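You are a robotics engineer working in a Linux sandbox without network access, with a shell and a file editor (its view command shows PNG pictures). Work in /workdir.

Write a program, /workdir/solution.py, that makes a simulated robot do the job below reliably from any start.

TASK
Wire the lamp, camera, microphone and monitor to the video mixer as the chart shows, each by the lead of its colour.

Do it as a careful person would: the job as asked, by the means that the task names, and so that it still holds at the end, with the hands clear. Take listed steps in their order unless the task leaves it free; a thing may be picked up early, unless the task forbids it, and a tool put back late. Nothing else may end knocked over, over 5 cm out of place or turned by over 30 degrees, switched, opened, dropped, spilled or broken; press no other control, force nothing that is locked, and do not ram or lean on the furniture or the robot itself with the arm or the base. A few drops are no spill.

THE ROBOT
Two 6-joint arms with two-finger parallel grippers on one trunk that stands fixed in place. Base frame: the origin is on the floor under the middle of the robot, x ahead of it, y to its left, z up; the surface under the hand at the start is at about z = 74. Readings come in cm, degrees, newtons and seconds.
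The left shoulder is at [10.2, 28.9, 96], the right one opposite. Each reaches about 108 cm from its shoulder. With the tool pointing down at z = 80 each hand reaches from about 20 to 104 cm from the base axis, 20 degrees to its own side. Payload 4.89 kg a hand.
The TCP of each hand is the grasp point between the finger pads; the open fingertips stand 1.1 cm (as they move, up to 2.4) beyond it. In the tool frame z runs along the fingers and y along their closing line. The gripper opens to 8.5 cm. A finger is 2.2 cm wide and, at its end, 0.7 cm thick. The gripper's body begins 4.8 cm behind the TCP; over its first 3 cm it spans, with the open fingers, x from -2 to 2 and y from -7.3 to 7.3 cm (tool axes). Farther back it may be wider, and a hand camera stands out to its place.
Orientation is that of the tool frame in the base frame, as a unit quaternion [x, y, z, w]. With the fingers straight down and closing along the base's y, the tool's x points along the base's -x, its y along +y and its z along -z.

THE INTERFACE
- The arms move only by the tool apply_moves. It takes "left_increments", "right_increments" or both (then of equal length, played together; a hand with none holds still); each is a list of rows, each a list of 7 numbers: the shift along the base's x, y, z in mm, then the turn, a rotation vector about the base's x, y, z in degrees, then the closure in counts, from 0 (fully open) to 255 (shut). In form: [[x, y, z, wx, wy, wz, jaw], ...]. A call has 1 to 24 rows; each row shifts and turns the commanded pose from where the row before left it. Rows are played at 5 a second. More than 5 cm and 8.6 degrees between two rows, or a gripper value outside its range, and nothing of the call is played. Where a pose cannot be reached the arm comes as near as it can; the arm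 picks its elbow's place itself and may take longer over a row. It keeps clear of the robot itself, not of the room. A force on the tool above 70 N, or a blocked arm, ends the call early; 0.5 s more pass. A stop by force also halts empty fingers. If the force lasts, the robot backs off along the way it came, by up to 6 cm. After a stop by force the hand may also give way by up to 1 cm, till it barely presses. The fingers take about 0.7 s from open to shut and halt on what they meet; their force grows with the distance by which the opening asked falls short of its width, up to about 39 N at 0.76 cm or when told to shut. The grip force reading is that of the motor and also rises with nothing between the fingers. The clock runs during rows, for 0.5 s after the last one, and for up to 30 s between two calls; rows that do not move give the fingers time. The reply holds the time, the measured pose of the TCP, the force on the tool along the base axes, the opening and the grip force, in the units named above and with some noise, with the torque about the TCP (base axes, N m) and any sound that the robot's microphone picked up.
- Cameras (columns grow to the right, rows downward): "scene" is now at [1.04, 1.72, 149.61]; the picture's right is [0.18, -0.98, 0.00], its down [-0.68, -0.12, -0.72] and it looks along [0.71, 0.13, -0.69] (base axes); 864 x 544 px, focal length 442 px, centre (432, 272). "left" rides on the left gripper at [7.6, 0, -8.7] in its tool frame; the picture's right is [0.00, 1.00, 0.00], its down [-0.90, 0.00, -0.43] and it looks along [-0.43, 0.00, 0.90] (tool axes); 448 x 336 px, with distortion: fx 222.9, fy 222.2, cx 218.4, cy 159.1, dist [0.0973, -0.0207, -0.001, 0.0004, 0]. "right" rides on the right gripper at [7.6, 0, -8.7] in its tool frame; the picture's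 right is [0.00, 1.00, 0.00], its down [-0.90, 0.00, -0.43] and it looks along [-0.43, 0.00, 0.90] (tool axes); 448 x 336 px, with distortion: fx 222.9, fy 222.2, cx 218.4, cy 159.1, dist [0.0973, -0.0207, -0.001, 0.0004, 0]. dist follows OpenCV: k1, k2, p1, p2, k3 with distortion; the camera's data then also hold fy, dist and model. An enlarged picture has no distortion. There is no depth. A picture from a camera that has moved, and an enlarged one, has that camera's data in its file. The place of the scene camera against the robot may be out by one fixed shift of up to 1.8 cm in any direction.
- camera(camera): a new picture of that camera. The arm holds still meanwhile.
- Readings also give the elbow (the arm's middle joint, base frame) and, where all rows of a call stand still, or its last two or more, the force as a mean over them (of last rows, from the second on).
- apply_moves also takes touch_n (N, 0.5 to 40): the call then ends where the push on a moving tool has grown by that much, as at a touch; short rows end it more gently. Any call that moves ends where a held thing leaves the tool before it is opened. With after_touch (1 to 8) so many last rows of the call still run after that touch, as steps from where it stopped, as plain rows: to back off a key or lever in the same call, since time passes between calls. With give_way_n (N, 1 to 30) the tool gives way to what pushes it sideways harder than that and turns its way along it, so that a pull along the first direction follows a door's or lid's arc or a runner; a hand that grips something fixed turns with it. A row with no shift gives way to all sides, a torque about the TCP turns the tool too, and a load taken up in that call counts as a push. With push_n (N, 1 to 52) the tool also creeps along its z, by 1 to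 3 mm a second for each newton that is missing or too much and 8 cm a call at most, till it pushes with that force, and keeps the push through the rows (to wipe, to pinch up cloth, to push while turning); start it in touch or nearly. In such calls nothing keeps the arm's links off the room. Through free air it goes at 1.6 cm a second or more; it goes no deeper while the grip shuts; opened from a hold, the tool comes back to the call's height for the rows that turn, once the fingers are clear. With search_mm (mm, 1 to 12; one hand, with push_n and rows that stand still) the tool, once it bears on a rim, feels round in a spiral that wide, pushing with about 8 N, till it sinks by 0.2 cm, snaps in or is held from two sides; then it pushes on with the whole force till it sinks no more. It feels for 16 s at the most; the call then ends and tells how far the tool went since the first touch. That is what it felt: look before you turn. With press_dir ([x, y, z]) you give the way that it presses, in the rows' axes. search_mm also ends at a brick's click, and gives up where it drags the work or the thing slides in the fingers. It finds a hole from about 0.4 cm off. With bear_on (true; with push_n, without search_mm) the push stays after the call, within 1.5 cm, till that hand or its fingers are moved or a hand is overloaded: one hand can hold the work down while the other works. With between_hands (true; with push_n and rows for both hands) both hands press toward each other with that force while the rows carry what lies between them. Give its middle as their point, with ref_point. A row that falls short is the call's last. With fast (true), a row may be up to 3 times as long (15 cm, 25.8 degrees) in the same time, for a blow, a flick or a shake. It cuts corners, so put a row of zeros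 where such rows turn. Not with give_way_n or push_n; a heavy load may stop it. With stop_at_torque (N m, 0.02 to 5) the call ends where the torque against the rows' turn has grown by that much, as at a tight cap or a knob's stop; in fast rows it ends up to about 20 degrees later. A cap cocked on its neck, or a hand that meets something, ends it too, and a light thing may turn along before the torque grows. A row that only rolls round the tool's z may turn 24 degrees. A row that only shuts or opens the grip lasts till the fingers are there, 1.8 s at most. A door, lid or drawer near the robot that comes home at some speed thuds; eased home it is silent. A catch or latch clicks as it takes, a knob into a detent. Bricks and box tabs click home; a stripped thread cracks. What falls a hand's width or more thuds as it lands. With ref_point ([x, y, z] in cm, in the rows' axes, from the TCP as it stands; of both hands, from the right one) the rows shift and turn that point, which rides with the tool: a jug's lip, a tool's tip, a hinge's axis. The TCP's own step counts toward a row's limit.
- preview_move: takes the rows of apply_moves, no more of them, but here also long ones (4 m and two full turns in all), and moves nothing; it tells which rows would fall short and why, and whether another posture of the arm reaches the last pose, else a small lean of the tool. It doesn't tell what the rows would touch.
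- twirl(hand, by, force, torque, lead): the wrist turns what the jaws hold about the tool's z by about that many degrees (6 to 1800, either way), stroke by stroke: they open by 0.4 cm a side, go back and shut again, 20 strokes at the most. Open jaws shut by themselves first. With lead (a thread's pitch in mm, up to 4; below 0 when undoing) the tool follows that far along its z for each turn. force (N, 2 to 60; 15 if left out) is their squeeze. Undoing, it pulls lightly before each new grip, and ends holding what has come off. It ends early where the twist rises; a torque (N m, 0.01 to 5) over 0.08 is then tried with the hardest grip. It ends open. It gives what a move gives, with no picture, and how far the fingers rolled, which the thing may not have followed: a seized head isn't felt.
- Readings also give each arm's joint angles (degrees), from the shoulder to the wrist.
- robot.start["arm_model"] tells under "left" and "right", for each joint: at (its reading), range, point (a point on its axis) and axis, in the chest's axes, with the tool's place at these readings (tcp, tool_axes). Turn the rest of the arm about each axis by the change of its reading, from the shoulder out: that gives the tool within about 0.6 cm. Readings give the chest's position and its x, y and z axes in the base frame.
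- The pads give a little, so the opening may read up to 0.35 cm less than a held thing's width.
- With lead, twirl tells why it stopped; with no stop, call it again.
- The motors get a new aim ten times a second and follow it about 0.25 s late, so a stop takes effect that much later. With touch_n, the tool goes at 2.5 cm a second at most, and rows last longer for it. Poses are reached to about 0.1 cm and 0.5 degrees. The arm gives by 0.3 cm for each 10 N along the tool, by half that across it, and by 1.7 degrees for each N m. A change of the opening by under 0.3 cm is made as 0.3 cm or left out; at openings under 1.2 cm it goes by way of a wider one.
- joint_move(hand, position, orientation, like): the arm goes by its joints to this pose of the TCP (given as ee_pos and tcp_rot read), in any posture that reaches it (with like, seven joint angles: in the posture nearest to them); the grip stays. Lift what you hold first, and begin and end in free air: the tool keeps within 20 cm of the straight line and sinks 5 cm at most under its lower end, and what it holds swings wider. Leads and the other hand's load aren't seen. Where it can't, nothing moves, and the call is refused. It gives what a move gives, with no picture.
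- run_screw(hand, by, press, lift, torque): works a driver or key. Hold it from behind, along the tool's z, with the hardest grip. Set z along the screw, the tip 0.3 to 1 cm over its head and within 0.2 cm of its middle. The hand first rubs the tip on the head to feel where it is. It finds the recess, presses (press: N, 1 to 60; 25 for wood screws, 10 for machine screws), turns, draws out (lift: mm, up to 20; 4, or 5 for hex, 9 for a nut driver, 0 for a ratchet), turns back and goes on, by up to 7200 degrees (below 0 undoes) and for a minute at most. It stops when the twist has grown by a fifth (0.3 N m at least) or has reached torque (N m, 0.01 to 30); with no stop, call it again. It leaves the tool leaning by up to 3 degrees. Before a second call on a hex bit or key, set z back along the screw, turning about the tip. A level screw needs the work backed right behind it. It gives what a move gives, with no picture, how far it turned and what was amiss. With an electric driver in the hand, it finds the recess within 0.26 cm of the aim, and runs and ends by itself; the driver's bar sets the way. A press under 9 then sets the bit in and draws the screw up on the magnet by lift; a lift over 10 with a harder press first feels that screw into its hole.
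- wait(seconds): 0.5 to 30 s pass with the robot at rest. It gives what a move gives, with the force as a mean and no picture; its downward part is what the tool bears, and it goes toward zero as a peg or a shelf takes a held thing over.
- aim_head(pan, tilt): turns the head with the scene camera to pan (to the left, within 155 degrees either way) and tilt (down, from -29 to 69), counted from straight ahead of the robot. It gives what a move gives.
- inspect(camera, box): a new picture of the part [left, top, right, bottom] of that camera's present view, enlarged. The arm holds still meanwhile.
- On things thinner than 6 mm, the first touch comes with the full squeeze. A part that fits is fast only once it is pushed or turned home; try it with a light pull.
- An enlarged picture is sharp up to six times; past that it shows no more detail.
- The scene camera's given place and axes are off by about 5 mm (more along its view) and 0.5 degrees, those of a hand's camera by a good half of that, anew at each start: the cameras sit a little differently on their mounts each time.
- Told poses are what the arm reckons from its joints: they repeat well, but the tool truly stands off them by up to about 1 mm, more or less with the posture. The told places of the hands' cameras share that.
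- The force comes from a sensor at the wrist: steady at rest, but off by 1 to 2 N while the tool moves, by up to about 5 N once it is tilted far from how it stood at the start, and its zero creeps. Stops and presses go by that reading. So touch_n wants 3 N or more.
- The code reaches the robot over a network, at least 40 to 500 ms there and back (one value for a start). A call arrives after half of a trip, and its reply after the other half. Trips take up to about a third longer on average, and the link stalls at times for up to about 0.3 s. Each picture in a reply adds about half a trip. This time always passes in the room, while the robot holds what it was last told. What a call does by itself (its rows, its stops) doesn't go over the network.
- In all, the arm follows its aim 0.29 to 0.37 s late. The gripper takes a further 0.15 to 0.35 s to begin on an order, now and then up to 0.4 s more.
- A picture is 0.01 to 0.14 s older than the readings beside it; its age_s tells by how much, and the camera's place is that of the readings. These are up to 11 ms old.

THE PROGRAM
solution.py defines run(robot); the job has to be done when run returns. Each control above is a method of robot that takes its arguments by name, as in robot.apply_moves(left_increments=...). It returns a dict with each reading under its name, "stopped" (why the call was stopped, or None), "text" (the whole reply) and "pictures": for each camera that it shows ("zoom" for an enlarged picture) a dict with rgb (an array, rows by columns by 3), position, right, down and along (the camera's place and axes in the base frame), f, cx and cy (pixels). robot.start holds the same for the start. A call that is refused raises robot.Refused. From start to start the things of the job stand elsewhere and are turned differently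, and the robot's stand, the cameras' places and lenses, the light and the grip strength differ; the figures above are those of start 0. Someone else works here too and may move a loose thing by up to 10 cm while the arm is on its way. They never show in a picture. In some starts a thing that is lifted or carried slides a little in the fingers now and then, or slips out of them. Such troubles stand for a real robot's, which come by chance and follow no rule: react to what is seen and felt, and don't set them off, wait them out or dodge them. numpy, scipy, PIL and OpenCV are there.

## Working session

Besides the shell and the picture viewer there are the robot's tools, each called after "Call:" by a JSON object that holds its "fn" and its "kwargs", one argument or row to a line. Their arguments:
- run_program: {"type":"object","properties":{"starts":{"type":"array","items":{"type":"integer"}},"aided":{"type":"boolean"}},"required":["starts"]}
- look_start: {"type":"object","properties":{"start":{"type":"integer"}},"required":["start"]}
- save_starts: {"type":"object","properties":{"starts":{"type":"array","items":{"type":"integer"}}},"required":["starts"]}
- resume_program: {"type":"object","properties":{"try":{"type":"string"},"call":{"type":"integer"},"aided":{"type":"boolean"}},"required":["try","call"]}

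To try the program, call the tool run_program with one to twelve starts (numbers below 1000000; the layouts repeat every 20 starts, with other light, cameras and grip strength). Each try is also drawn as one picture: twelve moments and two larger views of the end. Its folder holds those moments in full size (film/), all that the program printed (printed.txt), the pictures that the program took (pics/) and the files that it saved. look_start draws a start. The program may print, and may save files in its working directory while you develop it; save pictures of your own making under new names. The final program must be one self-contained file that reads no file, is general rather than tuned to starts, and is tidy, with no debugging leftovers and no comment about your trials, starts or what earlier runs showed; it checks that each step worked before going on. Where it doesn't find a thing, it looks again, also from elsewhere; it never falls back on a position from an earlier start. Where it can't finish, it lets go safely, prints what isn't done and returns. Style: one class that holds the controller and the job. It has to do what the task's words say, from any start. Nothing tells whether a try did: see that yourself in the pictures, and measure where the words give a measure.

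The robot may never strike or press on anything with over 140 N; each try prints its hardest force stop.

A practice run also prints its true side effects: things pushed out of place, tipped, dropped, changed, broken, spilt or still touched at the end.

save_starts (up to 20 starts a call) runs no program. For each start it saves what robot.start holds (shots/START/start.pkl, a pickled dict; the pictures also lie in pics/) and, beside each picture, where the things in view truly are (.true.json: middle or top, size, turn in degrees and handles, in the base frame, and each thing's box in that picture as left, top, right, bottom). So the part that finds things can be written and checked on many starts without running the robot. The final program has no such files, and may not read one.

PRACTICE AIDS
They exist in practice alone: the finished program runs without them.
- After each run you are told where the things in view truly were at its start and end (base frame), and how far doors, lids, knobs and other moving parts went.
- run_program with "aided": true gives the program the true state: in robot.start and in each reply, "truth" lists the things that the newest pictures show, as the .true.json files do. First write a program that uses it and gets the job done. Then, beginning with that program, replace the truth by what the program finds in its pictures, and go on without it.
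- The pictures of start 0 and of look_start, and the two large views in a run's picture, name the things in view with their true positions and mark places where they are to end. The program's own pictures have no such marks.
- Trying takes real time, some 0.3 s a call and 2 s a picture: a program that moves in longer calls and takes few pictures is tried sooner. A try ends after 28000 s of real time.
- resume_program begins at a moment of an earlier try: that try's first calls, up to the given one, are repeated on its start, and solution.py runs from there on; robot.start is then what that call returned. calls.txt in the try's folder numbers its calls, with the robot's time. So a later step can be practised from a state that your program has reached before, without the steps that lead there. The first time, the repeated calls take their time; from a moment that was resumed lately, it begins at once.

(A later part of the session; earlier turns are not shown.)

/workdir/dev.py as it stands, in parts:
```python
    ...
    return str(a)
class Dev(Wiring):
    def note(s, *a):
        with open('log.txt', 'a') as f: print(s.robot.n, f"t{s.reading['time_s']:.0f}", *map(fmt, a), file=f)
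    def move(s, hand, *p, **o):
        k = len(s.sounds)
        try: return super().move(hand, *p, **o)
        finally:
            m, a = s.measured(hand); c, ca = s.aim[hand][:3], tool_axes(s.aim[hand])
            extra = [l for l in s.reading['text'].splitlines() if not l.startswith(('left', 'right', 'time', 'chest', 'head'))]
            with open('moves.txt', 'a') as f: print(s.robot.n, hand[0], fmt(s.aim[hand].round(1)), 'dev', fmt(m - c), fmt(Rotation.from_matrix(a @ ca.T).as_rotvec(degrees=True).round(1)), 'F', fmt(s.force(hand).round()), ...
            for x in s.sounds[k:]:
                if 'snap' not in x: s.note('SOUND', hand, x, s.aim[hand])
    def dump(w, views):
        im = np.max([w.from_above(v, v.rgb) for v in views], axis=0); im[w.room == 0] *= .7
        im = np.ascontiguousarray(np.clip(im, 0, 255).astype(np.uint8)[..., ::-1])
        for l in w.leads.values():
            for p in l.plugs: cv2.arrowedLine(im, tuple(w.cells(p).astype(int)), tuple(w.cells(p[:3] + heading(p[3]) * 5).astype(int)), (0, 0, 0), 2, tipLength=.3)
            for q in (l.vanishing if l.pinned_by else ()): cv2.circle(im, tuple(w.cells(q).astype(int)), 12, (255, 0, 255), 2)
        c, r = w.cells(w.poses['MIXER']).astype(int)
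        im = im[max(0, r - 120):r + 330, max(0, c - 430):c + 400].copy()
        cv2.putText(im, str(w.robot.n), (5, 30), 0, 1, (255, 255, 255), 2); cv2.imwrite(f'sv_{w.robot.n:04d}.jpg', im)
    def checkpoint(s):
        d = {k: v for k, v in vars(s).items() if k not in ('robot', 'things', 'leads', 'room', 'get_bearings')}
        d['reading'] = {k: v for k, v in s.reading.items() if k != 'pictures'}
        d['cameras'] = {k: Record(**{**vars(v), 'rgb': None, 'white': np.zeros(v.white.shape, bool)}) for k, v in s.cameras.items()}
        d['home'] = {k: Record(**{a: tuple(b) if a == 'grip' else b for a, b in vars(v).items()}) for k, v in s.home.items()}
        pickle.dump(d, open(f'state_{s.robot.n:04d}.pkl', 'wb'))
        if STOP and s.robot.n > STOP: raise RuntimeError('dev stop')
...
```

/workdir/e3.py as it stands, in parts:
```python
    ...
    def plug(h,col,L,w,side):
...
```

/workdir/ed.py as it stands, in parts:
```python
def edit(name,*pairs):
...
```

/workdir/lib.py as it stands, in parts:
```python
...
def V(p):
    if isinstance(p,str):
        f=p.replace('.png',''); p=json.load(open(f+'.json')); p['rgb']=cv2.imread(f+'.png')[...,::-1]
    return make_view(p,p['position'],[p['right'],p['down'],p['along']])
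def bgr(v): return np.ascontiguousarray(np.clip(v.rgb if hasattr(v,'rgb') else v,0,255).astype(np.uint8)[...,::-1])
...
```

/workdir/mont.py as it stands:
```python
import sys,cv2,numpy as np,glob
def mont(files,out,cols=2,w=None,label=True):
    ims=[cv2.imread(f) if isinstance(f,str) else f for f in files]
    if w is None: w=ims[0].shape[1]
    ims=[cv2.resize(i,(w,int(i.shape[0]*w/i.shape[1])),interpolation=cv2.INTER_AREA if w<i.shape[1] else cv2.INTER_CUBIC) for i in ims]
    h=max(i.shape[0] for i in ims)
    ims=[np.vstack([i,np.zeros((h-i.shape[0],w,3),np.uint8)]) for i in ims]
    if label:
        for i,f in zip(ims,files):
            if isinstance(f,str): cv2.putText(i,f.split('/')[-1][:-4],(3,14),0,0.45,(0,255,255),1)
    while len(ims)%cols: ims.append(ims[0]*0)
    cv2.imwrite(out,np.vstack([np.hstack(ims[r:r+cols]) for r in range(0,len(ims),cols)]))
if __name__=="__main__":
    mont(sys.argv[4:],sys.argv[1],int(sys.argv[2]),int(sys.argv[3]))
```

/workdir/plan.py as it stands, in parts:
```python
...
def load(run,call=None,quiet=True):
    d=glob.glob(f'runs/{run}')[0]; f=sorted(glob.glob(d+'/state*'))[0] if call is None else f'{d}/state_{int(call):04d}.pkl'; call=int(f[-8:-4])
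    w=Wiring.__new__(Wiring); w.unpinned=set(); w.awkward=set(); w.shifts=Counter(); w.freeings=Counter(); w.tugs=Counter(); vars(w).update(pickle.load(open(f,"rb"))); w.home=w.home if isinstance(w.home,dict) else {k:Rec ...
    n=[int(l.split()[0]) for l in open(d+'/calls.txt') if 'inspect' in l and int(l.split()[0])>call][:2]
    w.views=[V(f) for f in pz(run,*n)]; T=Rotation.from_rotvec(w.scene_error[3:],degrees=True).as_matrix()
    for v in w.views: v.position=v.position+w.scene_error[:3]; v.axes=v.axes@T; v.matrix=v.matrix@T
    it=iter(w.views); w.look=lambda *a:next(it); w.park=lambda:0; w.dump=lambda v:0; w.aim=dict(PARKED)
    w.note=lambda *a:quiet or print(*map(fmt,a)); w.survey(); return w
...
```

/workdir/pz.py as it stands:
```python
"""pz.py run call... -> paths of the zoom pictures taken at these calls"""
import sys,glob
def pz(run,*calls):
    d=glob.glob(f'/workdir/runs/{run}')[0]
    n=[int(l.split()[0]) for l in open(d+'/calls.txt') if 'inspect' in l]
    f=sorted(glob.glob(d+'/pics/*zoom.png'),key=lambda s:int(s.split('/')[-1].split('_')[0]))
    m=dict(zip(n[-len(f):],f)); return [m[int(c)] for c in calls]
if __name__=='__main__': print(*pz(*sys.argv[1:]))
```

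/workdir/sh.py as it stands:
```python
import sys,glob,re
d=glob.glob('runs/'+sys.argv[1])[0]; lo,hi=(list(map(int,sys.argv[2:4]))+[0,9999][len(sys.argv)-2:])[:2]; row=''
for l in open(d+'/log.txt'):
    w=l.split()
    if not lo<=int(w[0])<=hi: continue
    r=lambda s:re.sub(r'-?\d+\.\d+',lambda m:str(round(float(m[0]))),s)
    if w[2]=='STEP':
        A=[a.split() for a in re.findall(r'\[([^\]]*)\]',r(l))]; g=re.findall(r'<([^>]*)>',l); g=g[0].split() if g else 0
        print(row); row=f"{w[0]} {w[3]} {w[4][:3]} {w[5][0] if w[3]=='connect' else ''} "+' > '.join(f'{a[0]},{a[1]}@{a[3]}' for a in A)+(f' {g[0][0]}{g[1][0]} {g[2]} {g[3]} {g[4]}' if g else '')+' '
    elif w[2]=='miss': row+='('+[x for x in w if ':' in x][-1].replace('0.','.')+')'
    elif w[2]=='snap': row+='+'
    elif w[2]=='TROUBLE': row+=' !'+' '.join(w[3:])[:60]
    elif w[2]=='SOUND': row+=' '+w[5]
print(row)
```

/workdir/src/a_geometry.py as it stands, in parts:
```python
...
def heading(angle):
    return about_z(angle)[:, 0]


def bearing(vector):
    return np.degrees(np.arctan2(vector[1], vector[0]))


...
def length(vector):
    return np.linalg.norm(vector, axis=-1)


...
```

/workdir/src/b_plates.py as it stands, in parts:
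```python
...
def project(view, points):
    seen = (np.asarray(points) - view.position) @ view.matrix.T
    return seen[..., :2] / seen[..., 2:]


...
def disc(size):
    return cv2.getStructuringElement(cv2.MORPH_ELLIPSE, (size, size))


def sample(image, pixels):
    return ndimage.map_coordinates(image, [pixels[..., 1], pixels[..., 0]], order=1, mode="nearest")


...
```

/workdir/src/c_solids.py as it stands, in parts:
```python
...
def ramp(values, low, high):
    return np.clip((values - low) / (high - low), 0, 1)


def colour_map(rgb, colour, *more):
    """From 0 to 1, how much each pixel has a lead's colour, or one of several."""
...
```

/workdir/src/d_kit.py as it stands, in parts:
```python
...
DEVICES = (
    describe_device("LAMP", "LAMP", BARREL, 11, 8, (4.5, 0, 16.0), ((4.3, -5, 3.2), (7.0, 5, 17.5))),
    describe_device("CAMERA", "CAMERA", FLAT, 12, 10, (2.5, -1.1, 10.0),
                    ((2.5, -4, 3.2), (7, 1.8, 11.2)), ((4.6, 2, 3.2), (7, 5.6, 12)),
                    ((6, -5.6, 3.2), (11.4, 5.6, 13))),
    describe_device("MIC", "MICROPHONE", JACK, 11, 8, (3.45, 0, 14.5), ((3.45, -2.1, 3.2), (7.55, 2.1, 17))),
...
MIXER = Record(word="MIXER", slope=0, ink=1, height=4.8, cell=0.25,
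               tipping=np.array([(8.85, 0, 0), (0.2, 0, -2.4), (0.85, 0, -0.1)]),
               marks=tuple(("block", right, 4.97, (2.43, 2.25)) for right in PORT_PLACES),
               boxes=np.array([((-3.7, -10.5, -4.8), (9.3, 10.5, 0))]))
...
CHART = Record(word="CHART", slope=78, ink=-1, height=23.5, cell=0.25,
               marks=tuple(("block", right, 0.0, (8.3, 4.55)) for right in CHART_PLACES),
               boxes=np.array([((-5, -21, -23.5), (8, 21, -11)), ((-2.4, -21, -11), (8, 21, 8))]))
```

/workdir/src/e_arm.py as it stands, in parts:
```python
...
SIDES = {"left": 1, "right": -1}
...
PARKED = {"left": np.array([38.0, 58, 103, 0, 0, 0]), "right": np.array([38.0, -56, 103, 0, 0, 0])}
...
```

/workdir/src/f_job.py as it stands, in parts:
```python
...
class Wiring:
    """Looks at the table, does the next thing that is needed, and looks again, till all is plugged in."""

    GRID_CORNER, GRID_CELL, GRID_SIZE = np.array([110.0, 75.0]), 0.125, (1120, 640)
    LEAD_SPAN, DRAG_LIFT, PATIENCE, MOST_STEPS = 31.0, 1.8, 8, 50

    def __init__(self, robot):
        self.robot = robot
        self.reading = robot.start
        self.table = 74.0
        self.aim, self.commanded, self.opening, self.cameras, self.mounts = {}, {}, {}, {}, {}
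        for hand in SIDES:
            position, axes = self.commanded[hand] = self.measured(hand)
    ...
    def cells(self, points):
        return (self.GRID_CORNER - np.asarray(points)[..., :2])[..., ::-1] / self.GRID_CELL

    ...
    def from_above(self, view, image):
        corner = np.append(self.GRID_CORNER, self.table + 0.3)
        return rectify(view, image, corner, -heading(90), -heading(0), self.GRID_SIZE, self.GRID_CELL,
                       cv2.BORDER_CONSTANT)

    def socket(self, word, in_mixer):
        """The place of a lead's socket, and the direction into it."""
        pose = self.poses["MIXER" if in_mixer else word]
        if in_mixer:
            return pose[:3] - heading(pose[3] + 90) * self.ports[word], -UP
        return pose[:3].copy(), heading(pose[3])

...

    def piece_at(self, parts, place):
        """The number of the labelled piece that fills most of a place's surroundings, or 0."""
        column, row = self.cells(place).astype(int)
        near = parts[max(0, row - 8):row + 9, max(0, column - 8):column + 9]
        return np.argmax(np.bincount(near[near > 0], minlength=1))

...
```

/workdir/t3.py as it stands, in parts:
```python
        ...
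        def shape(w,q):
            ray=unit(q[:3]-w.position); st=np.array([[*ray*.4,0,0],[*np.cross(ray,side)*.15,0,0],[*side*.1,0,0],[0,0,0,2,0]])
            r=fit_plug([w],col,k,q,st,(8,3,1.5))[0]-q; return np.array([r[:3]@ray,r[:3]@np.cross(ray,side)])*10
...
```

View /workdir/my/a.png

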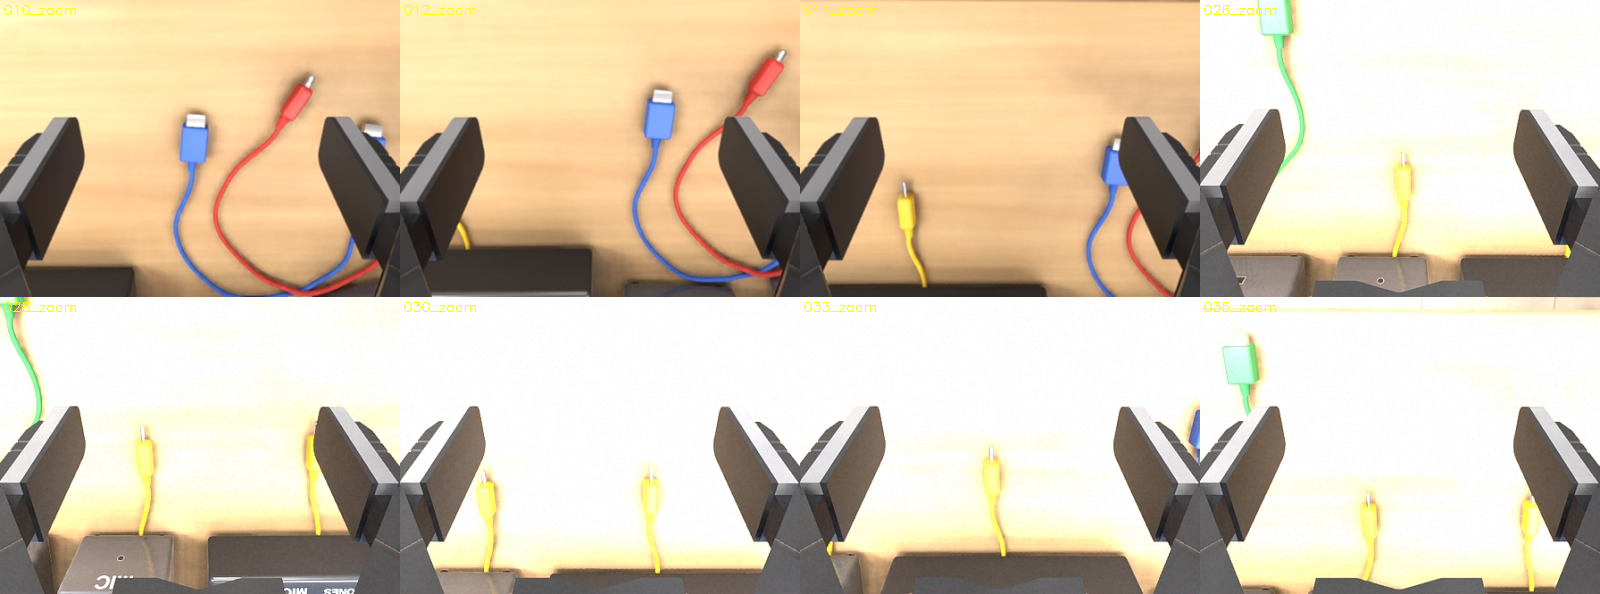

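```bash
cd /workdir && cat src/a_geometry.py | sed -n 1,62p; sed -n 150,160p src/f_job.py; cat ed.py; sed -n 1,30p runs/031_start387/calls.txt | cut -c1-100 | tail -12
```

```text
"""Wires the lamp, camera, microphone and monitor to the video mixer.

Lengths are in cm, angles in degrees, forces in newtons, places in the base frame.
"""
from collections import Counter, namedtuple
from contextlib import suppress
from functools import lru_cache, partial
from itertools import product
from types import SimpleNamespace as Record

import cv2
import numpy as np
from scipy import ndimage
from scipy.optimize import least_squares, linear_sum_assignment, minimize
from scipy.spatial.transform import Rotation

UP = np.array([0.0, 0.0, 1.0])


# ---------------------------------------------------------------- geometry

def about_z(angle):
    c, s = np.cos(np.radians(angle)), np.sin(np.radians(angle))
    return np.array([[c, -s, 0], [s, c, 0], [0, 0, 1]])


def about_y(angle):
    c, s = np.cos(np.radians(angle)), np.sin(np.radians(angle))
    return np.array([[c, 0, s], [0, 1, 0], [-s, 0, c]])


def heading(angle):
    return about_z(angle)[:, 0]


def bearing(vector):
    return np.degrees(np.arctan2(vector[1], vector[0]))


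def wrap(angle):
    return (angle + 180) % 360 - 180


def length(vector):
    return np.linalg.norm(vector, axis=-1)


def unit(vector):
    return vector / length(vector)


def climb(score, start, steps):
    """The parameters near start that maximise score, and that score."""
    start, steps = np.asarray(start, float), np.asarray(steps, float)
    steps = np.diag(steps)[steps != 0] if steps.ndim == 1 else steps
    count = len(steps)
    options = dict(initial_simplex=np.vstack([np.zeros(count), np.eye(count)]),
                   xatol=0.02, fatol=1.0, maxfev=120 * count)
    best = minimize(lambda k: -score(start + k @ steps), np.zeros(count), method="Nelder-Mead", options=options)
    return start + best.x @ steps, -best.fun


        size = np.array(lens.white.shape[::-1])
        half = size / 2 * np.clip(span * lens.f / ((point - lens.position) @ lens.axes[2]) / size[0], 1 / 6, 0.95)
        middle = np.clip(project(lens, point), half, size - half)
        box = [int(round(v)) for v in (*(middle - half), *(middle + half))]
        picture = self.robot.inspect(camera=camera, box=box)["pictures"]["zoom"]
        if camera == "scene":
            turn = Rotation.from_rotvec(self.scene_error[3:], degrees=True).as_matrix()
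            return make_view(picture, picture["position"] + self.scene_error[:3], told_axes(picture) @ turn)
        turn, shift = self.mounts[camera]
        axes = told_axes(picture).T @ lens.axes
        place = (lens.position - shift) @ turn
def edit(name,*pairs):
    p='/workdir/src/'+name+'.py'; s=open(p).read()
    for pr in pairs:
        if len(pr)==2:
            assert s.count(pr[0])>=1,(name,pr[0]); s=s.replace(*pr)
        else:
            i=s.index(pr[0]); j=s.index(pr[1],i) if pr[1] else len(s); s=s[:i]+pr[2]+s[j:]
    open(p,'w').write(s)
18 57.1 s inspect
19 61.6 s apply_moves
20 65.3 s apply_moves
21 65.7 s inspect
22 67.4 s apply_moves
23 68.0 s inspect
24 69.7 s apply_moves
25 70.1 s inspect
26 72.1 s apply_moves
27 72.4 s inspect
28 74.8 s apply_moves
29 75.1 s inspect
```

```bash
cd /workdir && sed -n 1,60p src/b_plates.py; python mont.py my/a.png 3 448 runs/031_start387/pics/000_left.png runs/031_start387/pics/000_right.png $(python pz.py 031_start387 18) 2>&1 | tail -1; ls runs/031_start387/pics | head
```

```text
# ---------------------------------------------------------------- pictures

def make_view(picture, position, axes):
    """A picture with the camera's place and its right, down and along axes as rows."""
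    lens = np.array([[picture["f"], 0, picture["cx"]],
                     [0, picture.get("fy") or picture["f"], picture["cy"]], [0, 0, 1]])
    rgb = np.asarray(picture["rgb"], np.float32)
    return Record(rgb=rgb, white=np.sqrt(rgb.min(axis=2)), position=np.asarray(position, float),
                  axes=np.asarray(axes, float), matrix=lens @ np.asarray(axes, float), f=picture["f"])


def told_axes(picture):
    return Rotation.from_matrix([picture["right"], picture["down"], picture["along"]]).as_matrix()


def project(view, points):
    seen = (np.asarray(points) - view.position) @ view.matrix.T
    return seen[..., :2] / seen[..., 2:]


def reframed(view, origin, axes):
    """A view as given in another frame."""
    return Record(rgb=view.rgb, position=(view.position - origin) @ axes, matrix=view.matrix @ axes)


def most_central(views, point):
    return min(views, key=lambda view: length(project(view, point) - np.divide(view.white.shape[::-1], 2)))


def cropped(view, point, half):
    """The part of a view within half pixels of point."""
    left, top = np.clip(project(view, point) - half, 0, np.subtract(view.white.shape[::-1], 2 * half)).astype(int)
    part = np.s_[top:top + 2 * half, left:left + 2 * half]
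    matrix = np.array([[1, 0, -left], [0, 1, -top], [0, 0, 1]]) @ view.matrix
    return Record(rgb=view.rgb[part], white=view.white[part], position=view.position, matrix=matrix, f=view.f)


def disc(size):
    return cv2.getStructuringElement(cv2.MORPH_ELLIPSE, (size, size))


def sample(image, pixels):
    return ndimage.map_coordinates(image, [pixels[..., 1], pixels[..., 0]], order=1, mode="nearest")


def slide_to_height(view, point, height):
    """Where the camera's ray through point meets the given height."""
    ray = point - view.position
    return view.position + ray * (height - view.position[2]) / ray[2]


def rectify(view, image, corner, right, down, size, cell, border=cv2.BORDER_REPLICATE):
    """The image as it would lie on a plane, in cells counted from corner."""
    mapping = view.matrix @ np.column_stack([right * cell, down * cell, corner - view.position])
    shrink = view.f * cell / length(corner - view.position)
    if shrink > 1.5:
        image = cv2.GaussianBlur(image, (0, 0), 0.35 * shrink)
    return cv2.warpPerspective(image, mapping, tuple(int(n) for n in size),
                               flags=cv2.INTER_LINEAR | cv2.WARP_INVERSE_MAP, borderMode=border)

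000_left.json
000_left.png
000_right.json
000_right.png
000_scene.json
000_scene.png
004_zoom.json
004_zoom.png
005_zoom.json
005_zoom.png
```

View /workdir/my/a.png

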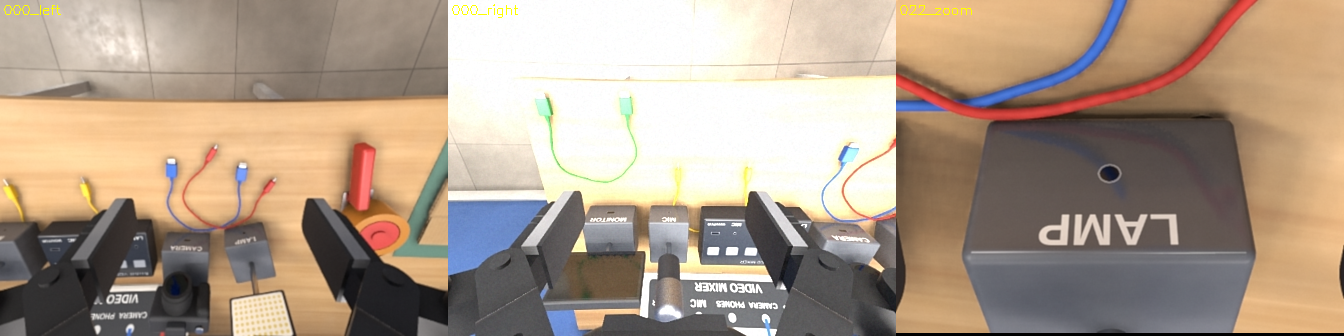

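Call:
{"fn": "save_starts", "kwargs": {
  "starts": [1000,1001,1002,1003,1004,1005,1006,1007,1008,1009,1010,1011,1012,1013,1014,1015,1016,1017,1018,1019]
}}

```text
shots/1000: start.pkl, pics/000_scene.true.json, pics/000_right.true.json, pics/000_left.true.json
shots/1001: start.pkl, pics/000_scene.true.json, pics/000_right.true.json, pics/000_left.true.json
shots/1002: start.pkl, pics/000_scene.true.json, pics/000_right.true.json, pics/000_left.true.json
shots/1003: start.pkl, pics/000_scene.true.json, pics/000_right.true.json, pics/000_left.true.json
shots/1004: start.pkl, pics/000_scene.true.json, pics/000_right.true.json, pics/000_left.true.json
shots/1005: start.pkl, pics/000_scene.true.json, pics/000_right.true.json, pics/000_left.true.json
shots/1006: start.pkl, pics/000_scene.true.json, pics/000_right.true.json, pics/000_left.true.json
shots/1007: start.pkl, pics/000_scene.true.json, pics/000_right.true.json, pics/000_left.true.json
shots/1008: start.pkl, pics/000_scene.true.json, pics/000_right.true.json, pics/000_left.true.json
shots/1009: start.pkl, pics/000_scene.true.json, pics/000_right.true.json, pics/000_left.true.json
shots/1010: start.pkl, pics/000_scene.true.json, pics/000_right.true.json, pics/000_left.true.json
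shots/1011: start.pkl, pics/000_scene.true.json, pics/000_right.true.json, pics/000_left.true.json
shots/1012: start.pkl, pics/000_scene.true.json, pics/000_right.true.json, pics/000_left.true.json
shots/1013: start.pkl, pics/000_scene.true.json, pics/000_right.true.json, pics/000_left.true.json
shots/1014: start.pkl, pics/000_scene.true.json, pics/000_right.true.json, pics/000_left.true.json
shots/1015: start.pkl, pics/000_scene.true.json, pics/000_right.true.json, pics/000_left.true.json
shots/1016: start.pkl, pics/000_scene.true.json, pics/000_right.true.json, pics/000_left.true.json
shots/1017: start.pkl, pics/000_scene.true.json, pics/000_right.true.json, pics/000_left.true.json
shots/1018: start.pkl, pics/000_scene.true.json, pics/000_right.true.json, pics/000_left.true.json
shots/1019: start.pkl, pics/000_scene.true.json, pics/000_right.true.json, pics/000_left.true.json
```

Call:
{"fn": "save_starts", "kwargs": {
  "starts": [1020,1021,1022,1023,1024,1025,1026,1027,1028,1029,1030,1031,1032,1033,1034,1035,1036,1037,1038,1039]
}}

```text
shots/1020: start.pkl, pics/000_scene.true.json, pics/000_right.true.json, pics/000_left.true.json
shots/1021: start.pkl, pics/000_scene.true.json, pics/000_right.true.json, pics/000_left.true.json
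shots/1022: start.pkl, pics/000_scene.true.json, pics/000_right.true.json, pics/000_left.true.json
shots/1023: start.pkl, pics/000_scene.true.json, pics/000_right.true.json, pics/000_left.true.json
shots/1024: start.pkl, pics/000_scene.true.json, pics/000_right.true.json, pics/000_left.true.json
shots/1025: start.pkl, pics/000_scene.true.json, pics/000_right.true.json, pics/000_left.true.json
shots/1026: start.pkl, pics/000_scene.true.json, pics/000_right.true.json, pics/000_left.true.json
shots/1027: start.pkl, pics/000_scene.true.json, pics/000_right.true.json, pics/000_left.true.json
shots/1028: start.pkl, pics/000_scene.true.json, pics/000_right.true.json, pics/000_left.true.json
shots/1029: start.pkl, pics/000_scene.true.json, pics/000_right.true.json, pics/000_left.true.json
shots/1030: start.pkl, pics/000_scene.true.json, pics/000_right.true.json, pics/000_left.true.json
shots/1031: start.pkl, pics/000_scene.true.json, pics/000_right.true.json, pics/000_left.true.json
shots/1032: start.pkl, pics/000_scene.true.json, pics/000_right.true.json, pics/000_left.true.json
shots/1033: start.pkl, pics/000_scene.true.json, pics/000_right.true.json, pics/000_left.true.json
shots/1034: start.pkl, pics/000_scene.true.json, pics/000_right.true.json, pics/000_left.true.json
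shots/1035: start.pkl, pics/000_scene.true.json, pics/000_right.true.json, pics/000_left.true.json
shots/1036: start.pkl, pics/000_scene.true.json, pics/000_right.true.json, pics/000_left.true.json
shots/1037: start.pkl, pics/000_scene.true.json, pics/000_right.true.json, pics/000_left.true.json
shots/1038: start.pkl, pics/000_scene.true.json, pics/000_right.true.json, pics/000_left.true.json
shots/1039: start.pkl, pics/000_scene.true.json, pics/000_right.true.json, pics/000_left.true.json
```

```bash
cd /workdir && cat > t30.py <<'E'
from lib import *
import os
D={}
for d in glob.glob('shots/*')+glob.glob('runs/*_start*'):
    n=d.split('start')[-1].split('/')[-1]
    if n in D or not os.path.exists(d+'/pics/000_scene.png'): continue
    try:
        r=[]
        for c in ('scene','left','right'):
            v=V(d+f'/pics/000_{c}.png'); y0={'scene':5,'left':35,'right':-15}[c]
            P=np.array([(x,y,74) for x in np.arange(56,66,1) for y in y0+np.arange(-12,12,1)])
            px=project(v,P); r.append(np.median([sample(v.rgb[...,k],px) for k in range(3)],axis=1))
        D[n]=(d,np.array(r))
    except Exception as e: pass
print(len(D))
for i,c in enumerate(('scene','left','right')):
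    s=sorted(D,key=lambda n:D[n][1][i][1]+D[n][1][i][2])
    print(c,' '.join(f"{n}:{D[n][1][i].astype(int).tolist()}" for n in s[:3]+s[len(s)//2:len(s)//2+1]+s[-9:]))
pickle.dump(D,open('my/expo.pkl','wb'))
E
python t30.py
```

```text
119
scene 200:[131, 96, 68] 320:[131, 103, 81] 373:[154, 124, 89] 204:[195, 160, 121] 90:[238, 188, 140] 1019:[233, 187, 141] 375:[232, 189, 140] 18:[220, 187, 149] 201:[236, 193, 147] 7:[226, 193, 153] 307:[250, 201, 149] 70:[246, 201, 151] 1011:[239, 203, 159]
left 1033:[134, 109, 81] 110:[147, 116, 85] 1021:[148, 118, 84] 389:[205, 166, 127] 12:[245, 203, 157] 1030:[241, 208, 158] 329:[252, 212, 165] 1009:[233, 208, 169] 204:[254, 223, 176] 18:[254, 237, 186] 206:[254, 241, 187] 357:[255, 245, 186] 1024:[254, 251, 203]
right 1033:[123, 98, 72] 373:[160, 129, 95] 1005:[166, 133, 97] 1031:[226, 181, 133] 1025:[253, 219, 170] 6:[254, 228, 173] 0:[249, 220, 181] 1003:[254, 228, 176] 10:[254, 232, 177] 206:[254, 235, 183] 1030:[254, 254, 200] 1024:[254, 254, 228] 387:[254, 254, 253]
```

```bash
cd /workdir && python sh.py 031_start386 | cut -c1-150 | head -24; python mont.py my/a.png 3 620 $(ls runs/031_start386/sv_*.jpg | head -15)
```

```text
32 free MIC  65,-2@177 rT -20 0.20 0 
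63 connect MON F 63,-31@197 rF 20 0.15 0 +
92 connect MIC F 53,-2@169 lF 20 0.15 0 (2.50:11) !the plug did not go in
134 connect CAM F 58,13@147 lF 20 0.15 0 +
162 shift LAM  67,16@177 > 56,16@0 lT 0 0.20 0 
180 connect LAM F 56,16@167 lF 20 0.15 0 +
211 shift MIC  65,15@134 > 57,15@0 lT 0 0.55 0 
229 connect MIC F 53,-2@233 rF 20 0.15 0 +
257 connect MON T 59,-17@217 rT 34 0.15 0 (-.00:8)+
287 connect LAM T 66,33@116 lT 34 0.15 0  !a cable lies against the red plug
296 shift LAM  66,33@116 > 57,40@-40 lT 0 0.55 0  pop
314 connect LAM F 70,35@353 lF 20 0.15 0 +
341 shift LAM  66,35@105 > 58,35@0 lT 0 0.55 0  !stopped in row 2 (left hand): the force on the tool passed i
355 press_home LAM   
369 shift LAM  66,35@112 > 58,37@-20 lT 0 0.55 0 
387 connect LAM T 64,35@109 lT 34 0.15 0  !a cable lies against the red plug
396 press_home LAM   
410 shift LAM  64,35@109 > 57,38@-20 lT 0 0.55 0 
428 connect LAM T 62,36@135 lT 34 0.15 0 +
456 connect MIC T 57,15@153 lT 34 0.15 0 +
485 tug CAM  68,34@0 > 59,36@0  !the fingers missed the blue cable
493 tug CAM  68,34@-10 > 60,36@-10  !stopped in row 2 (left hand): the held thing left the tool;  pop
502 connect LAM F 72,36@1 lF 20 0.15 0 +
```

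View /workdir/my/a.png

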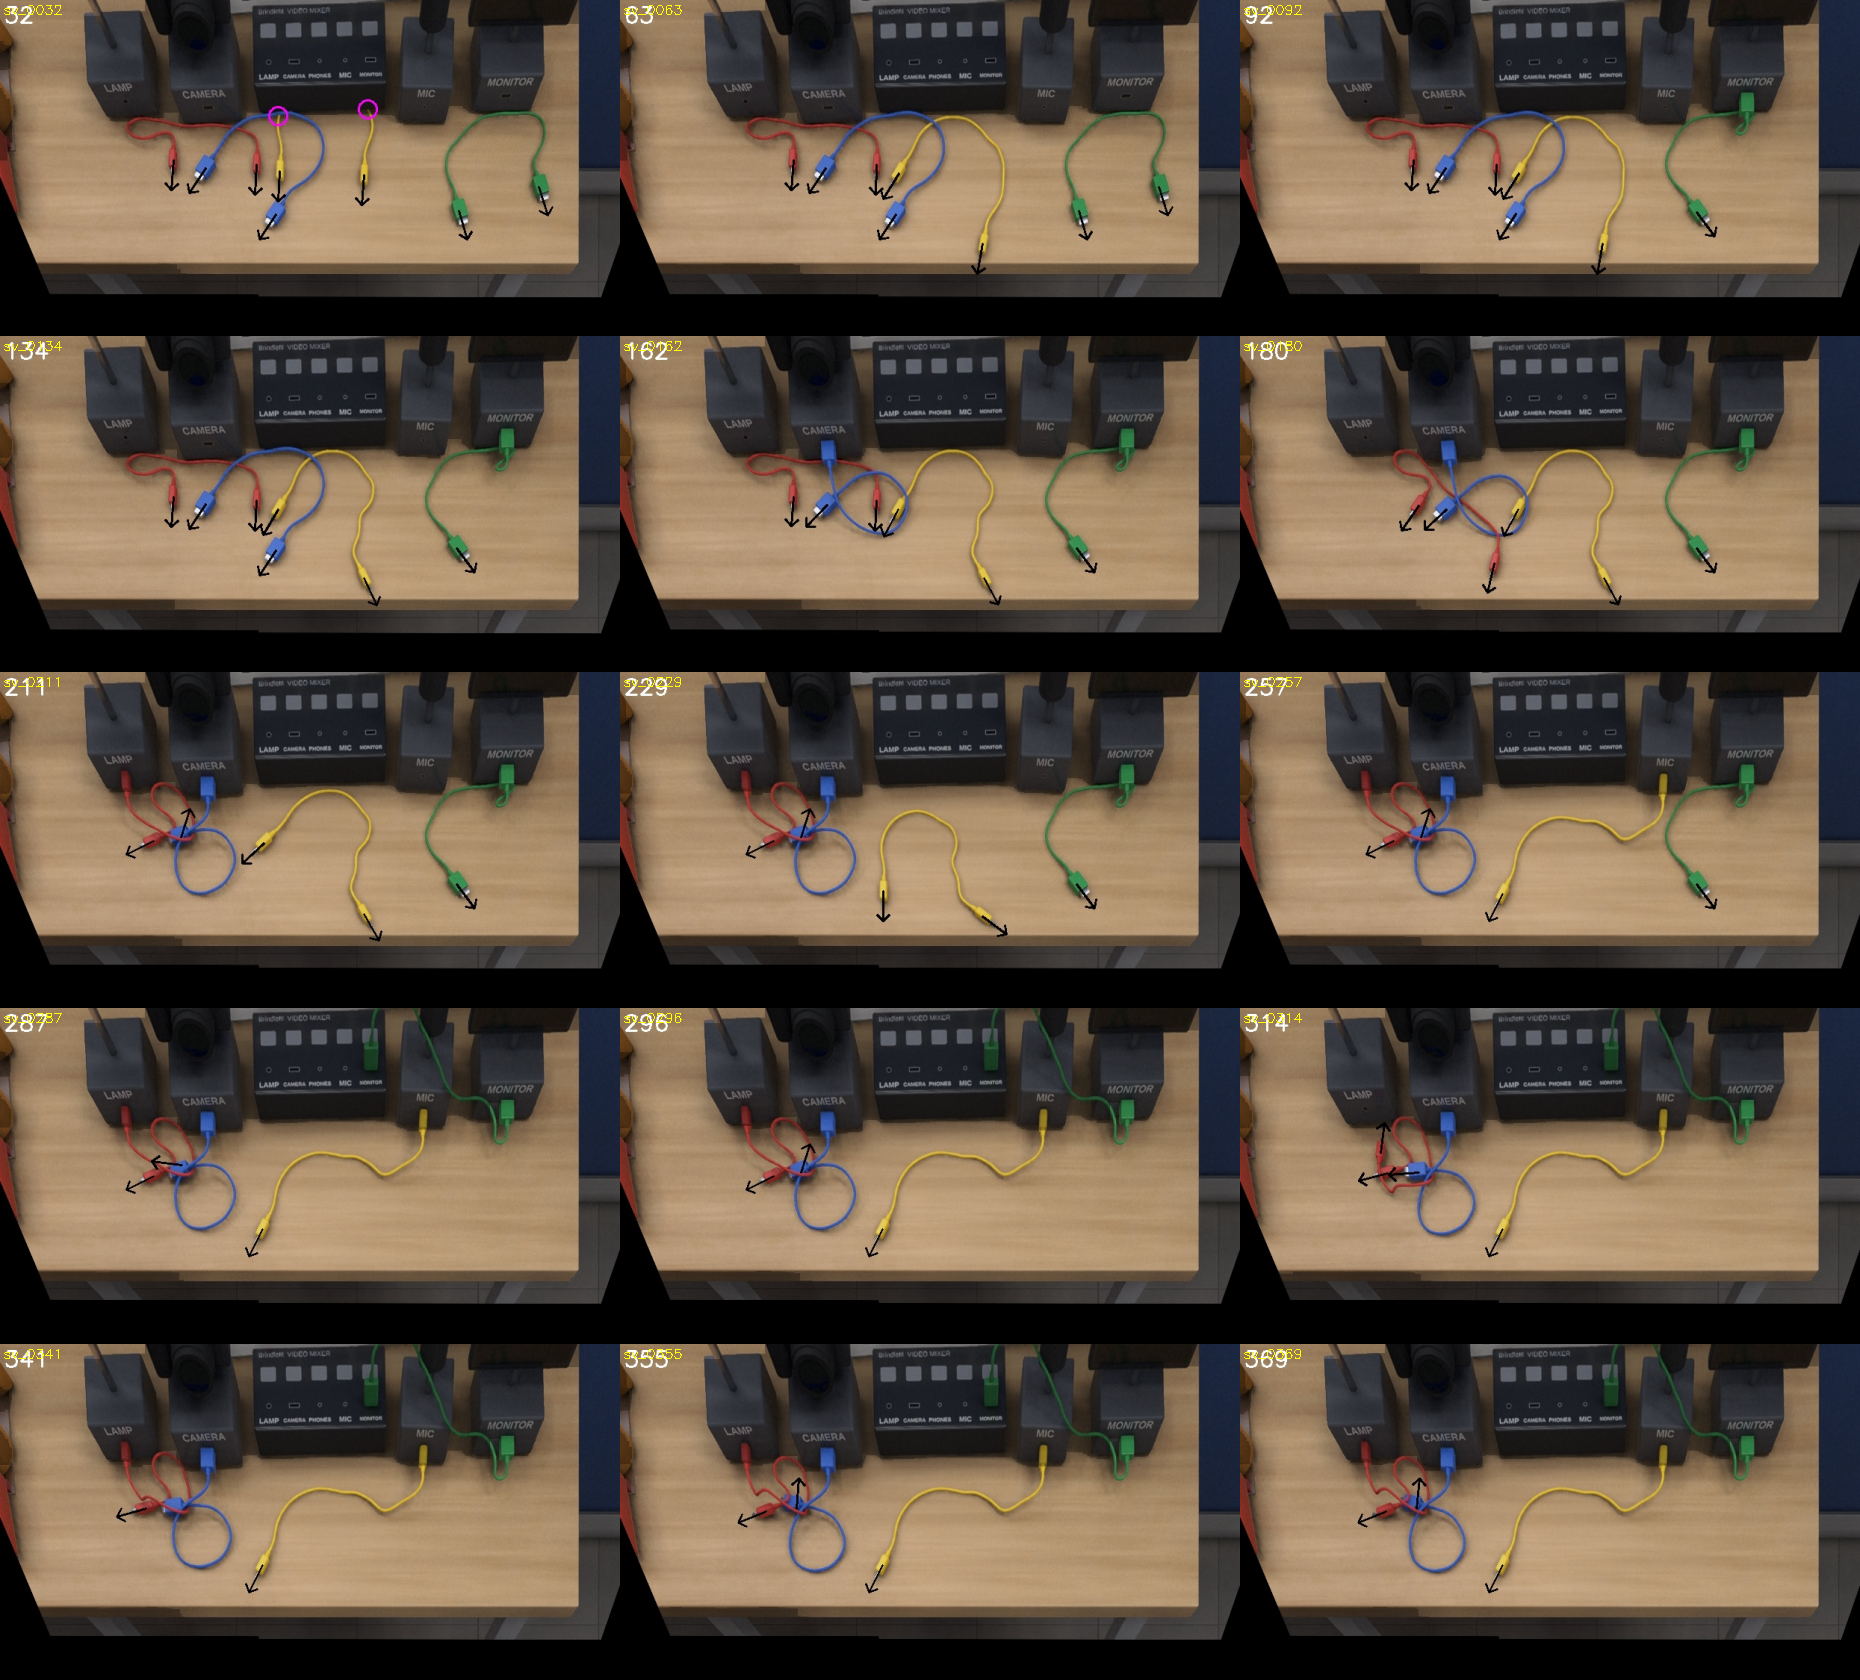

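```bash
cd /workdir && nproc && free -g | head -2 && cat > t31.py <<'E'
from plan import *
w=load('031_start394'); v=w.views[1]
r,g,b=np.moveaxis(v.rgb,-1,0); main=np.minimum(r,g)
t1=ramp((main - b - np.abs(r - g)) / (main + 30), 0.15, 0.34); t2=ramp((main - b - np.maximum(g - r, 0)) / (main + 15), 0.44, 0.6)
gr=colour_map(v.rgb,'green')
s=np.s_[230:480,100:700]
out=[bgr(v)[s]]+[bgr(np.dstack([t1,t2,gr])*255)[s]]
w=load('*_start307'); v=w.views[1]
r,g,b=np.moveaxis(v.rgb,-1,0); main=np.minimum(r,g)
t1=ramp((main - b - np.abs(r - g)) / (main + 30), 0.15, 0.34); t2=ramp((main - b - np.maximum(g - r, 0)) / (main + 15), 0.44, 0.6)
gr=colour_map(v.rgb,'green')
out2=[bgr(v)[s]]+[bgr(np.dstack([t1,t2,gr])*255)[s]]
cv2.imwrite('my/a.png',np.vstack([np.hstack(out),np.hstack(out2)]))
E
python t31.py; ls runs | cut -c1-3 | uniq -c | tr '\n' ' '; for r in 022 023 024 025 026 027 028 029 030 031; do echo $r $(ls runs/${r}_*/state* 2>/dev/null| wc -l); done
```

```text
2
               total        used        free      shared  buff/cache   available
Mem:               3           0           3           0           0           3
      1 002       1 003       1 004       1 005       1 006       4 007       1 008       6 009       5 010      12 011       1 012       2 013       6 014       1 015       1 016       1 017       1 018       6 019       1 020       1 021       8 022       1 023       8 024      10 025       1 026       1 027       1 028       1 029       1 030      10 031       1 032       1 033 022 83
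023 1
024 101
025 122
026 0
027 0
028 0
029 3
030 42
031 168
```

View /workdir/my/a.png

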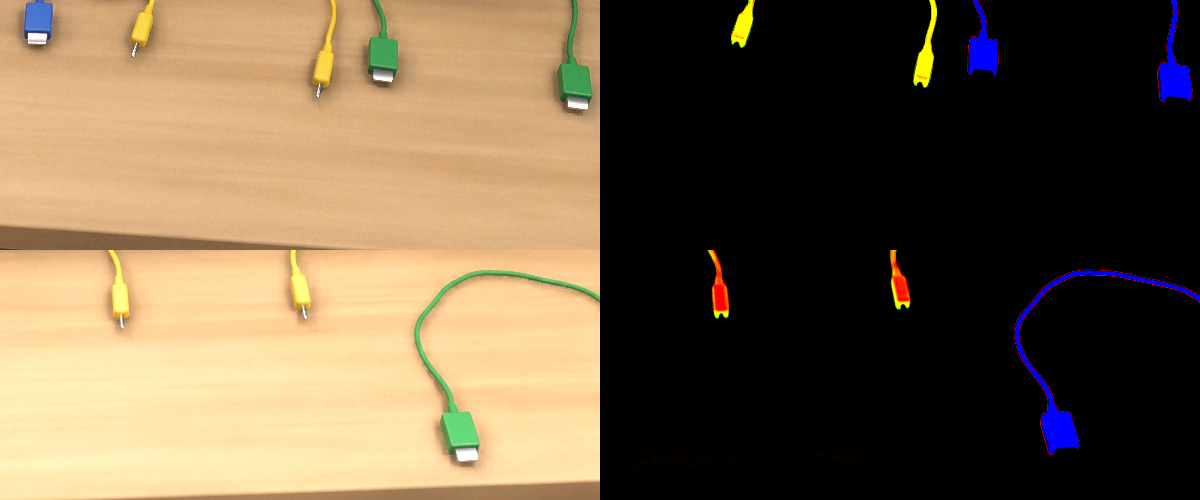

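```bash
cd /workdir && cp -r src src_031 && python - <<'E'
from ed import edit
edit('c_solids',('''    warmths = [view.rgb''','''    view = views[0]''','''    signs = [np.dstack([view.rgb[..., 0] - 0.7 * view.rgb[..., 2], view.rgb[..., 0]]) for view in views]
    wood = [np.min(sign / np.percentile(sign, 70, axis=(0, 1)), axis=2) for sign in signs]
    finger = 1 - ramp(np.max(wood, axis=0), 0.31, 0.93)
'''))
edit('f_job',('''        """A colour as seen from above, without patches too broad to be a lead."""
        seen = np.max([self.from_above(view, colour_map(view.rgb, colour)) for view in views], axis=0)
''','''        """A colour as seen from above, without what is too thin or too broad to be a lead."""
        seen = np.max([self.from_above(view, cv2.morphologyEx(colour_map(view.rgb, colour), cv2.MORPH_OPEN, disc(3)))
                       for view in views], axis=0)
'''))
E
cat > t32.py <<'E'
from plan import *
import os,zlib,re
os.makedirs('cache',exist_ok=True)
for d in sorted(glob.glob('runs/'+sys.argv[1])):
    run=d[5:]
    for f in sorted(glob.glob(d+'/state*')):
        call=int(f[-8:-4]); out=f'cache/{run}_{call:04d}.z'
        if os.path.exists(out): continue
        try: w=load(run,call)
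        except Exception as e: continue
        D={k:v for k,v in vars(w).items() if k in ('poses','home','table','colours','ports','unpinned')}
        D['eye']=w.views[0].position; D['room']=np.uint8(np.clip(w.room*8,0,255))
        D['leads']={k:dict(map=np.uint8(l.map*255),plugs=l.plugs,pinned_by=l.pinned_by) for k,l in w.leads.items()}
        st=[l for l in open(d+'/log.txt') if ' STEP ' in l and int(l.split()[0])>call]
        D['step']=st[0] if st else ''
        open(out,'wb').write(zlib.compress(pickle.dumps(D)))
E
(timeout 560 python t32.py '031_*' & timeout 560 python t32.py '02[45]_*'; wait); ls cache | wc -l
```

```text
389
```

```bash
cd /workdir && python - <<'E'
from ed import edit
edit('f_job',('''    def piece_at(''','''    def traced(self, lead, plug):
        """Points 1 cm apart from a loose plug's middle along its cable, as far as that can be followed."""
        support = cv2.GaussianBlur(np.maximum(lead.map, 0.4 * lead.others), (0, 0), 1.2)
        turns = np.radians(range(-70, 71, 10))
        paths = np.array([[plug[:2] - back * heading(plug[3])[:2] for back in range(3)]])
        scores, best = np.zeros(1), (0, paths[0])
        while scores[0] > best[0] - 2 and paths.shape[1] < self.LEAD_LENGTH + 4:
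            angles = np.radians(bearing((paths[:, -1] - paths[:, -2]).T))[:, None] + turns
            steps = np.stack([np.cos(angles), np.sin(angles)], axis=-1).reshape(-1, 1, 2)
            scores = np.ravel(scores[:, None] - 0.35 - 0.3 * turns ** 2)
            paths = np.repeat(paths, len(turns), axis=0)
            fresh = length(paths - paths[:, -1:] - steps).min(axis=1) > 0.65
            scores += fresh * sample(support, self.cells(paths[:, -1:] + steps * [[0.5], [1]])).mean(axis=1)
            kept = np.argsort(-scores)[:150]
            paths, scores = np.hstack([paths, paths[:, -1:] + steps])[kept], scores[kept]
            best = max(best, (scores[0], paths[0]), key=lambda found: found[0])
        return best[1]

    def covered_at(self, lead, cable):
        """How far along a traced cable another lead first lies across it, or None."""
        points = np.linspace(cable[:-1], cable[1:], 8, endpoint=False, axis=1)
        own, others = (sample(seen, self.cells(points)) for seen in (lead.map, lead.others))
        return next(iter(np.flatnonzero(np.any((own < 0.25) & (others > 0.5), axis=1))), None)

    def piece_at('''),
('LEAD_SPAN, DRAG_LIFT, PATIENCE, MOST_STEPS = 31.0,','LEAD_LENGTH, LEAD_SPAN, DRAG_LIFT, PATIENCE, MOST_STEPS = 50, 31.0,'))
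E
cat > cl.py <<'E'
from lib import *
import zlib,sys,re
exec(open('dev.py').read().split('class Dev')[0])
def cload(f):
    D=pickle.loads(zlib.decompress(open(f,'rb').read())); w=Wiring.__new__(Wiring); vars(w).update(D)
    w.things={t.word:t for t in (CHART,MIXER,*DEVICES)}; w.room=np.float32(D['room'])/8; w.note=lambda *a:0
    w.leads={k:Record(map=np.float32(l['map'])/255,plugs=l['plugs'],pinned_by=l['pinned_by']) for k,l in D['leads'].items()}
    w.cameras={'scene':Record(position=D['eye'])}; w.aim=dict(PARKED); w.opening=dict.fromkeys(SIDES,8.5); w.held=dict.fromkeys(SIDES)
    w.awkward=set(); w.setbacks,w.shifts,w.tugs,w.freeings=Counter(),Counter(),Counter(),Counter(); w.dice=np.random.default_rng(0)
    for l in w.leads.values():
        l.others=np.max([o.map for o in w.leads.values() if o is not l],axis=0); l.clear=cv2.distanceTransform(np.uint8(l.others<.4),cv2.DIST_L2,5)*w.GRID_CELL
        l.cables=[w.traced(l,p) for p in l.plugs]; l.covered=[w.covered_at(l,c) for c in l.cables]
    w.name=f.split('start')[1][:-2]
    return w
COL=dict(red=(60,60,230),blue=(240,130,40),yellow=(40,200,220),green=(60,180,60))
def canvas(w):
    im=np.full(w.room.shape+(3,),60,np.float32); im[w.room>0]=110
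    for k,l in w.leads.items(): im+=(np.array(COL[w.colours[k]],np.float32)-im)*l.map[...,None]
    return im.astype(np.uint8)
def line(w,im,c,col,t=1): cv2.polylines(im,[np.int32(w.cells(c)*16)],False,col,t,cv2.LINE_AA,4)
def crop(w,im,txt=''):
    c,r=w.cells(w.poses['MIXER']).astype(int); im=im[max(0,r-20):r+230,c-360:c+330].copy(); cv2.putText(im,w.name+' '+txt,(5,240),0,.7,(255,255,255),1); return im
def sheet(ims,cols,f='my/a.png',scale=1):
    ims=ims+[0*ims[0]]*(-len(ims)%cols); im=np.vstack([np.hstack(ims[i:i+cols]) for i in range(0,len(ims),cols)])
    cv2.imwrite(f,cv2.resize(im,None,fx=scale,fy=scale,interpolation=cv2.INTER_AREA))
E
cat > t33.py <<'E'
from cl import *
L=[];bad=[];n=0;t=time.time();S=[]
for f in sorted(glob.glob('cache/*.z'))[::2]:
    w=cload(f); flag=[]
    for k,l in w.leads.items():
        for i,c in enumerate(l.cables):
            if l.pinned_by: continue
            if len(l.plugs)==2:
                d=length(c-l.plugs[1-i][:2]); n+=1
                if d[-4:].min()<1.5: L.append(np.argmin(d))
                else: flag.append(c)
            elif (k,False) in w.home:
                d=length(c[-1]-w.socket(k,False)[0][:2]); n+=1; S.append(len(c))
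                if d>4.5 or len(c)<33: flag.append(c)
    if flag:
        im=canvas(w)
        for c in flag: line(w,im,c,(255,255,255)); cv2.circle(im,tuple(w.cells(c[0]).astype(int)),4,(0,0,0),-1)
        bad.append(crop(w,im))
print(n,len(bad),time.time()-t,sorted(Counter(map(int,L)).items()),sorted(Counter(S).items()))
sheet(bad[::max(1,len(bad)//18)][:18],3,scale=.75)
E
python t33.py
```

```text
720 98 96.6372218132019 [(5, 1), (23, 1), (36, 2), (40, 47), (41, 288), (42, 16), (43, 4), (44, 5), (46, 3), (47, 1), (49, 1), (51, 1), (52, 1)] [(3, 5), (9, 6), (10, 7), (11, 11), (14, 2), (15, 3), (16, 1), (18, 2), (19, 1), (20, 2), (21, 2), (22, 3), (23, 3), (24, 3), (26, 2), (28, 4), (29, 2), (30, 2), (31, 3), (32, 1), (33, 3), (34, 13), (35, 12), (36, 17), (37, 3), (38, 3), (39, 2), (40, 2), (41, 8), (42, 2), (43, 6), (44, 27), (45, 29), (46, 19), (47, 12), (48, 2), (49, 5), (50, 11), (51, 7), (52, 8), (53, 10), (54, 50)]
```

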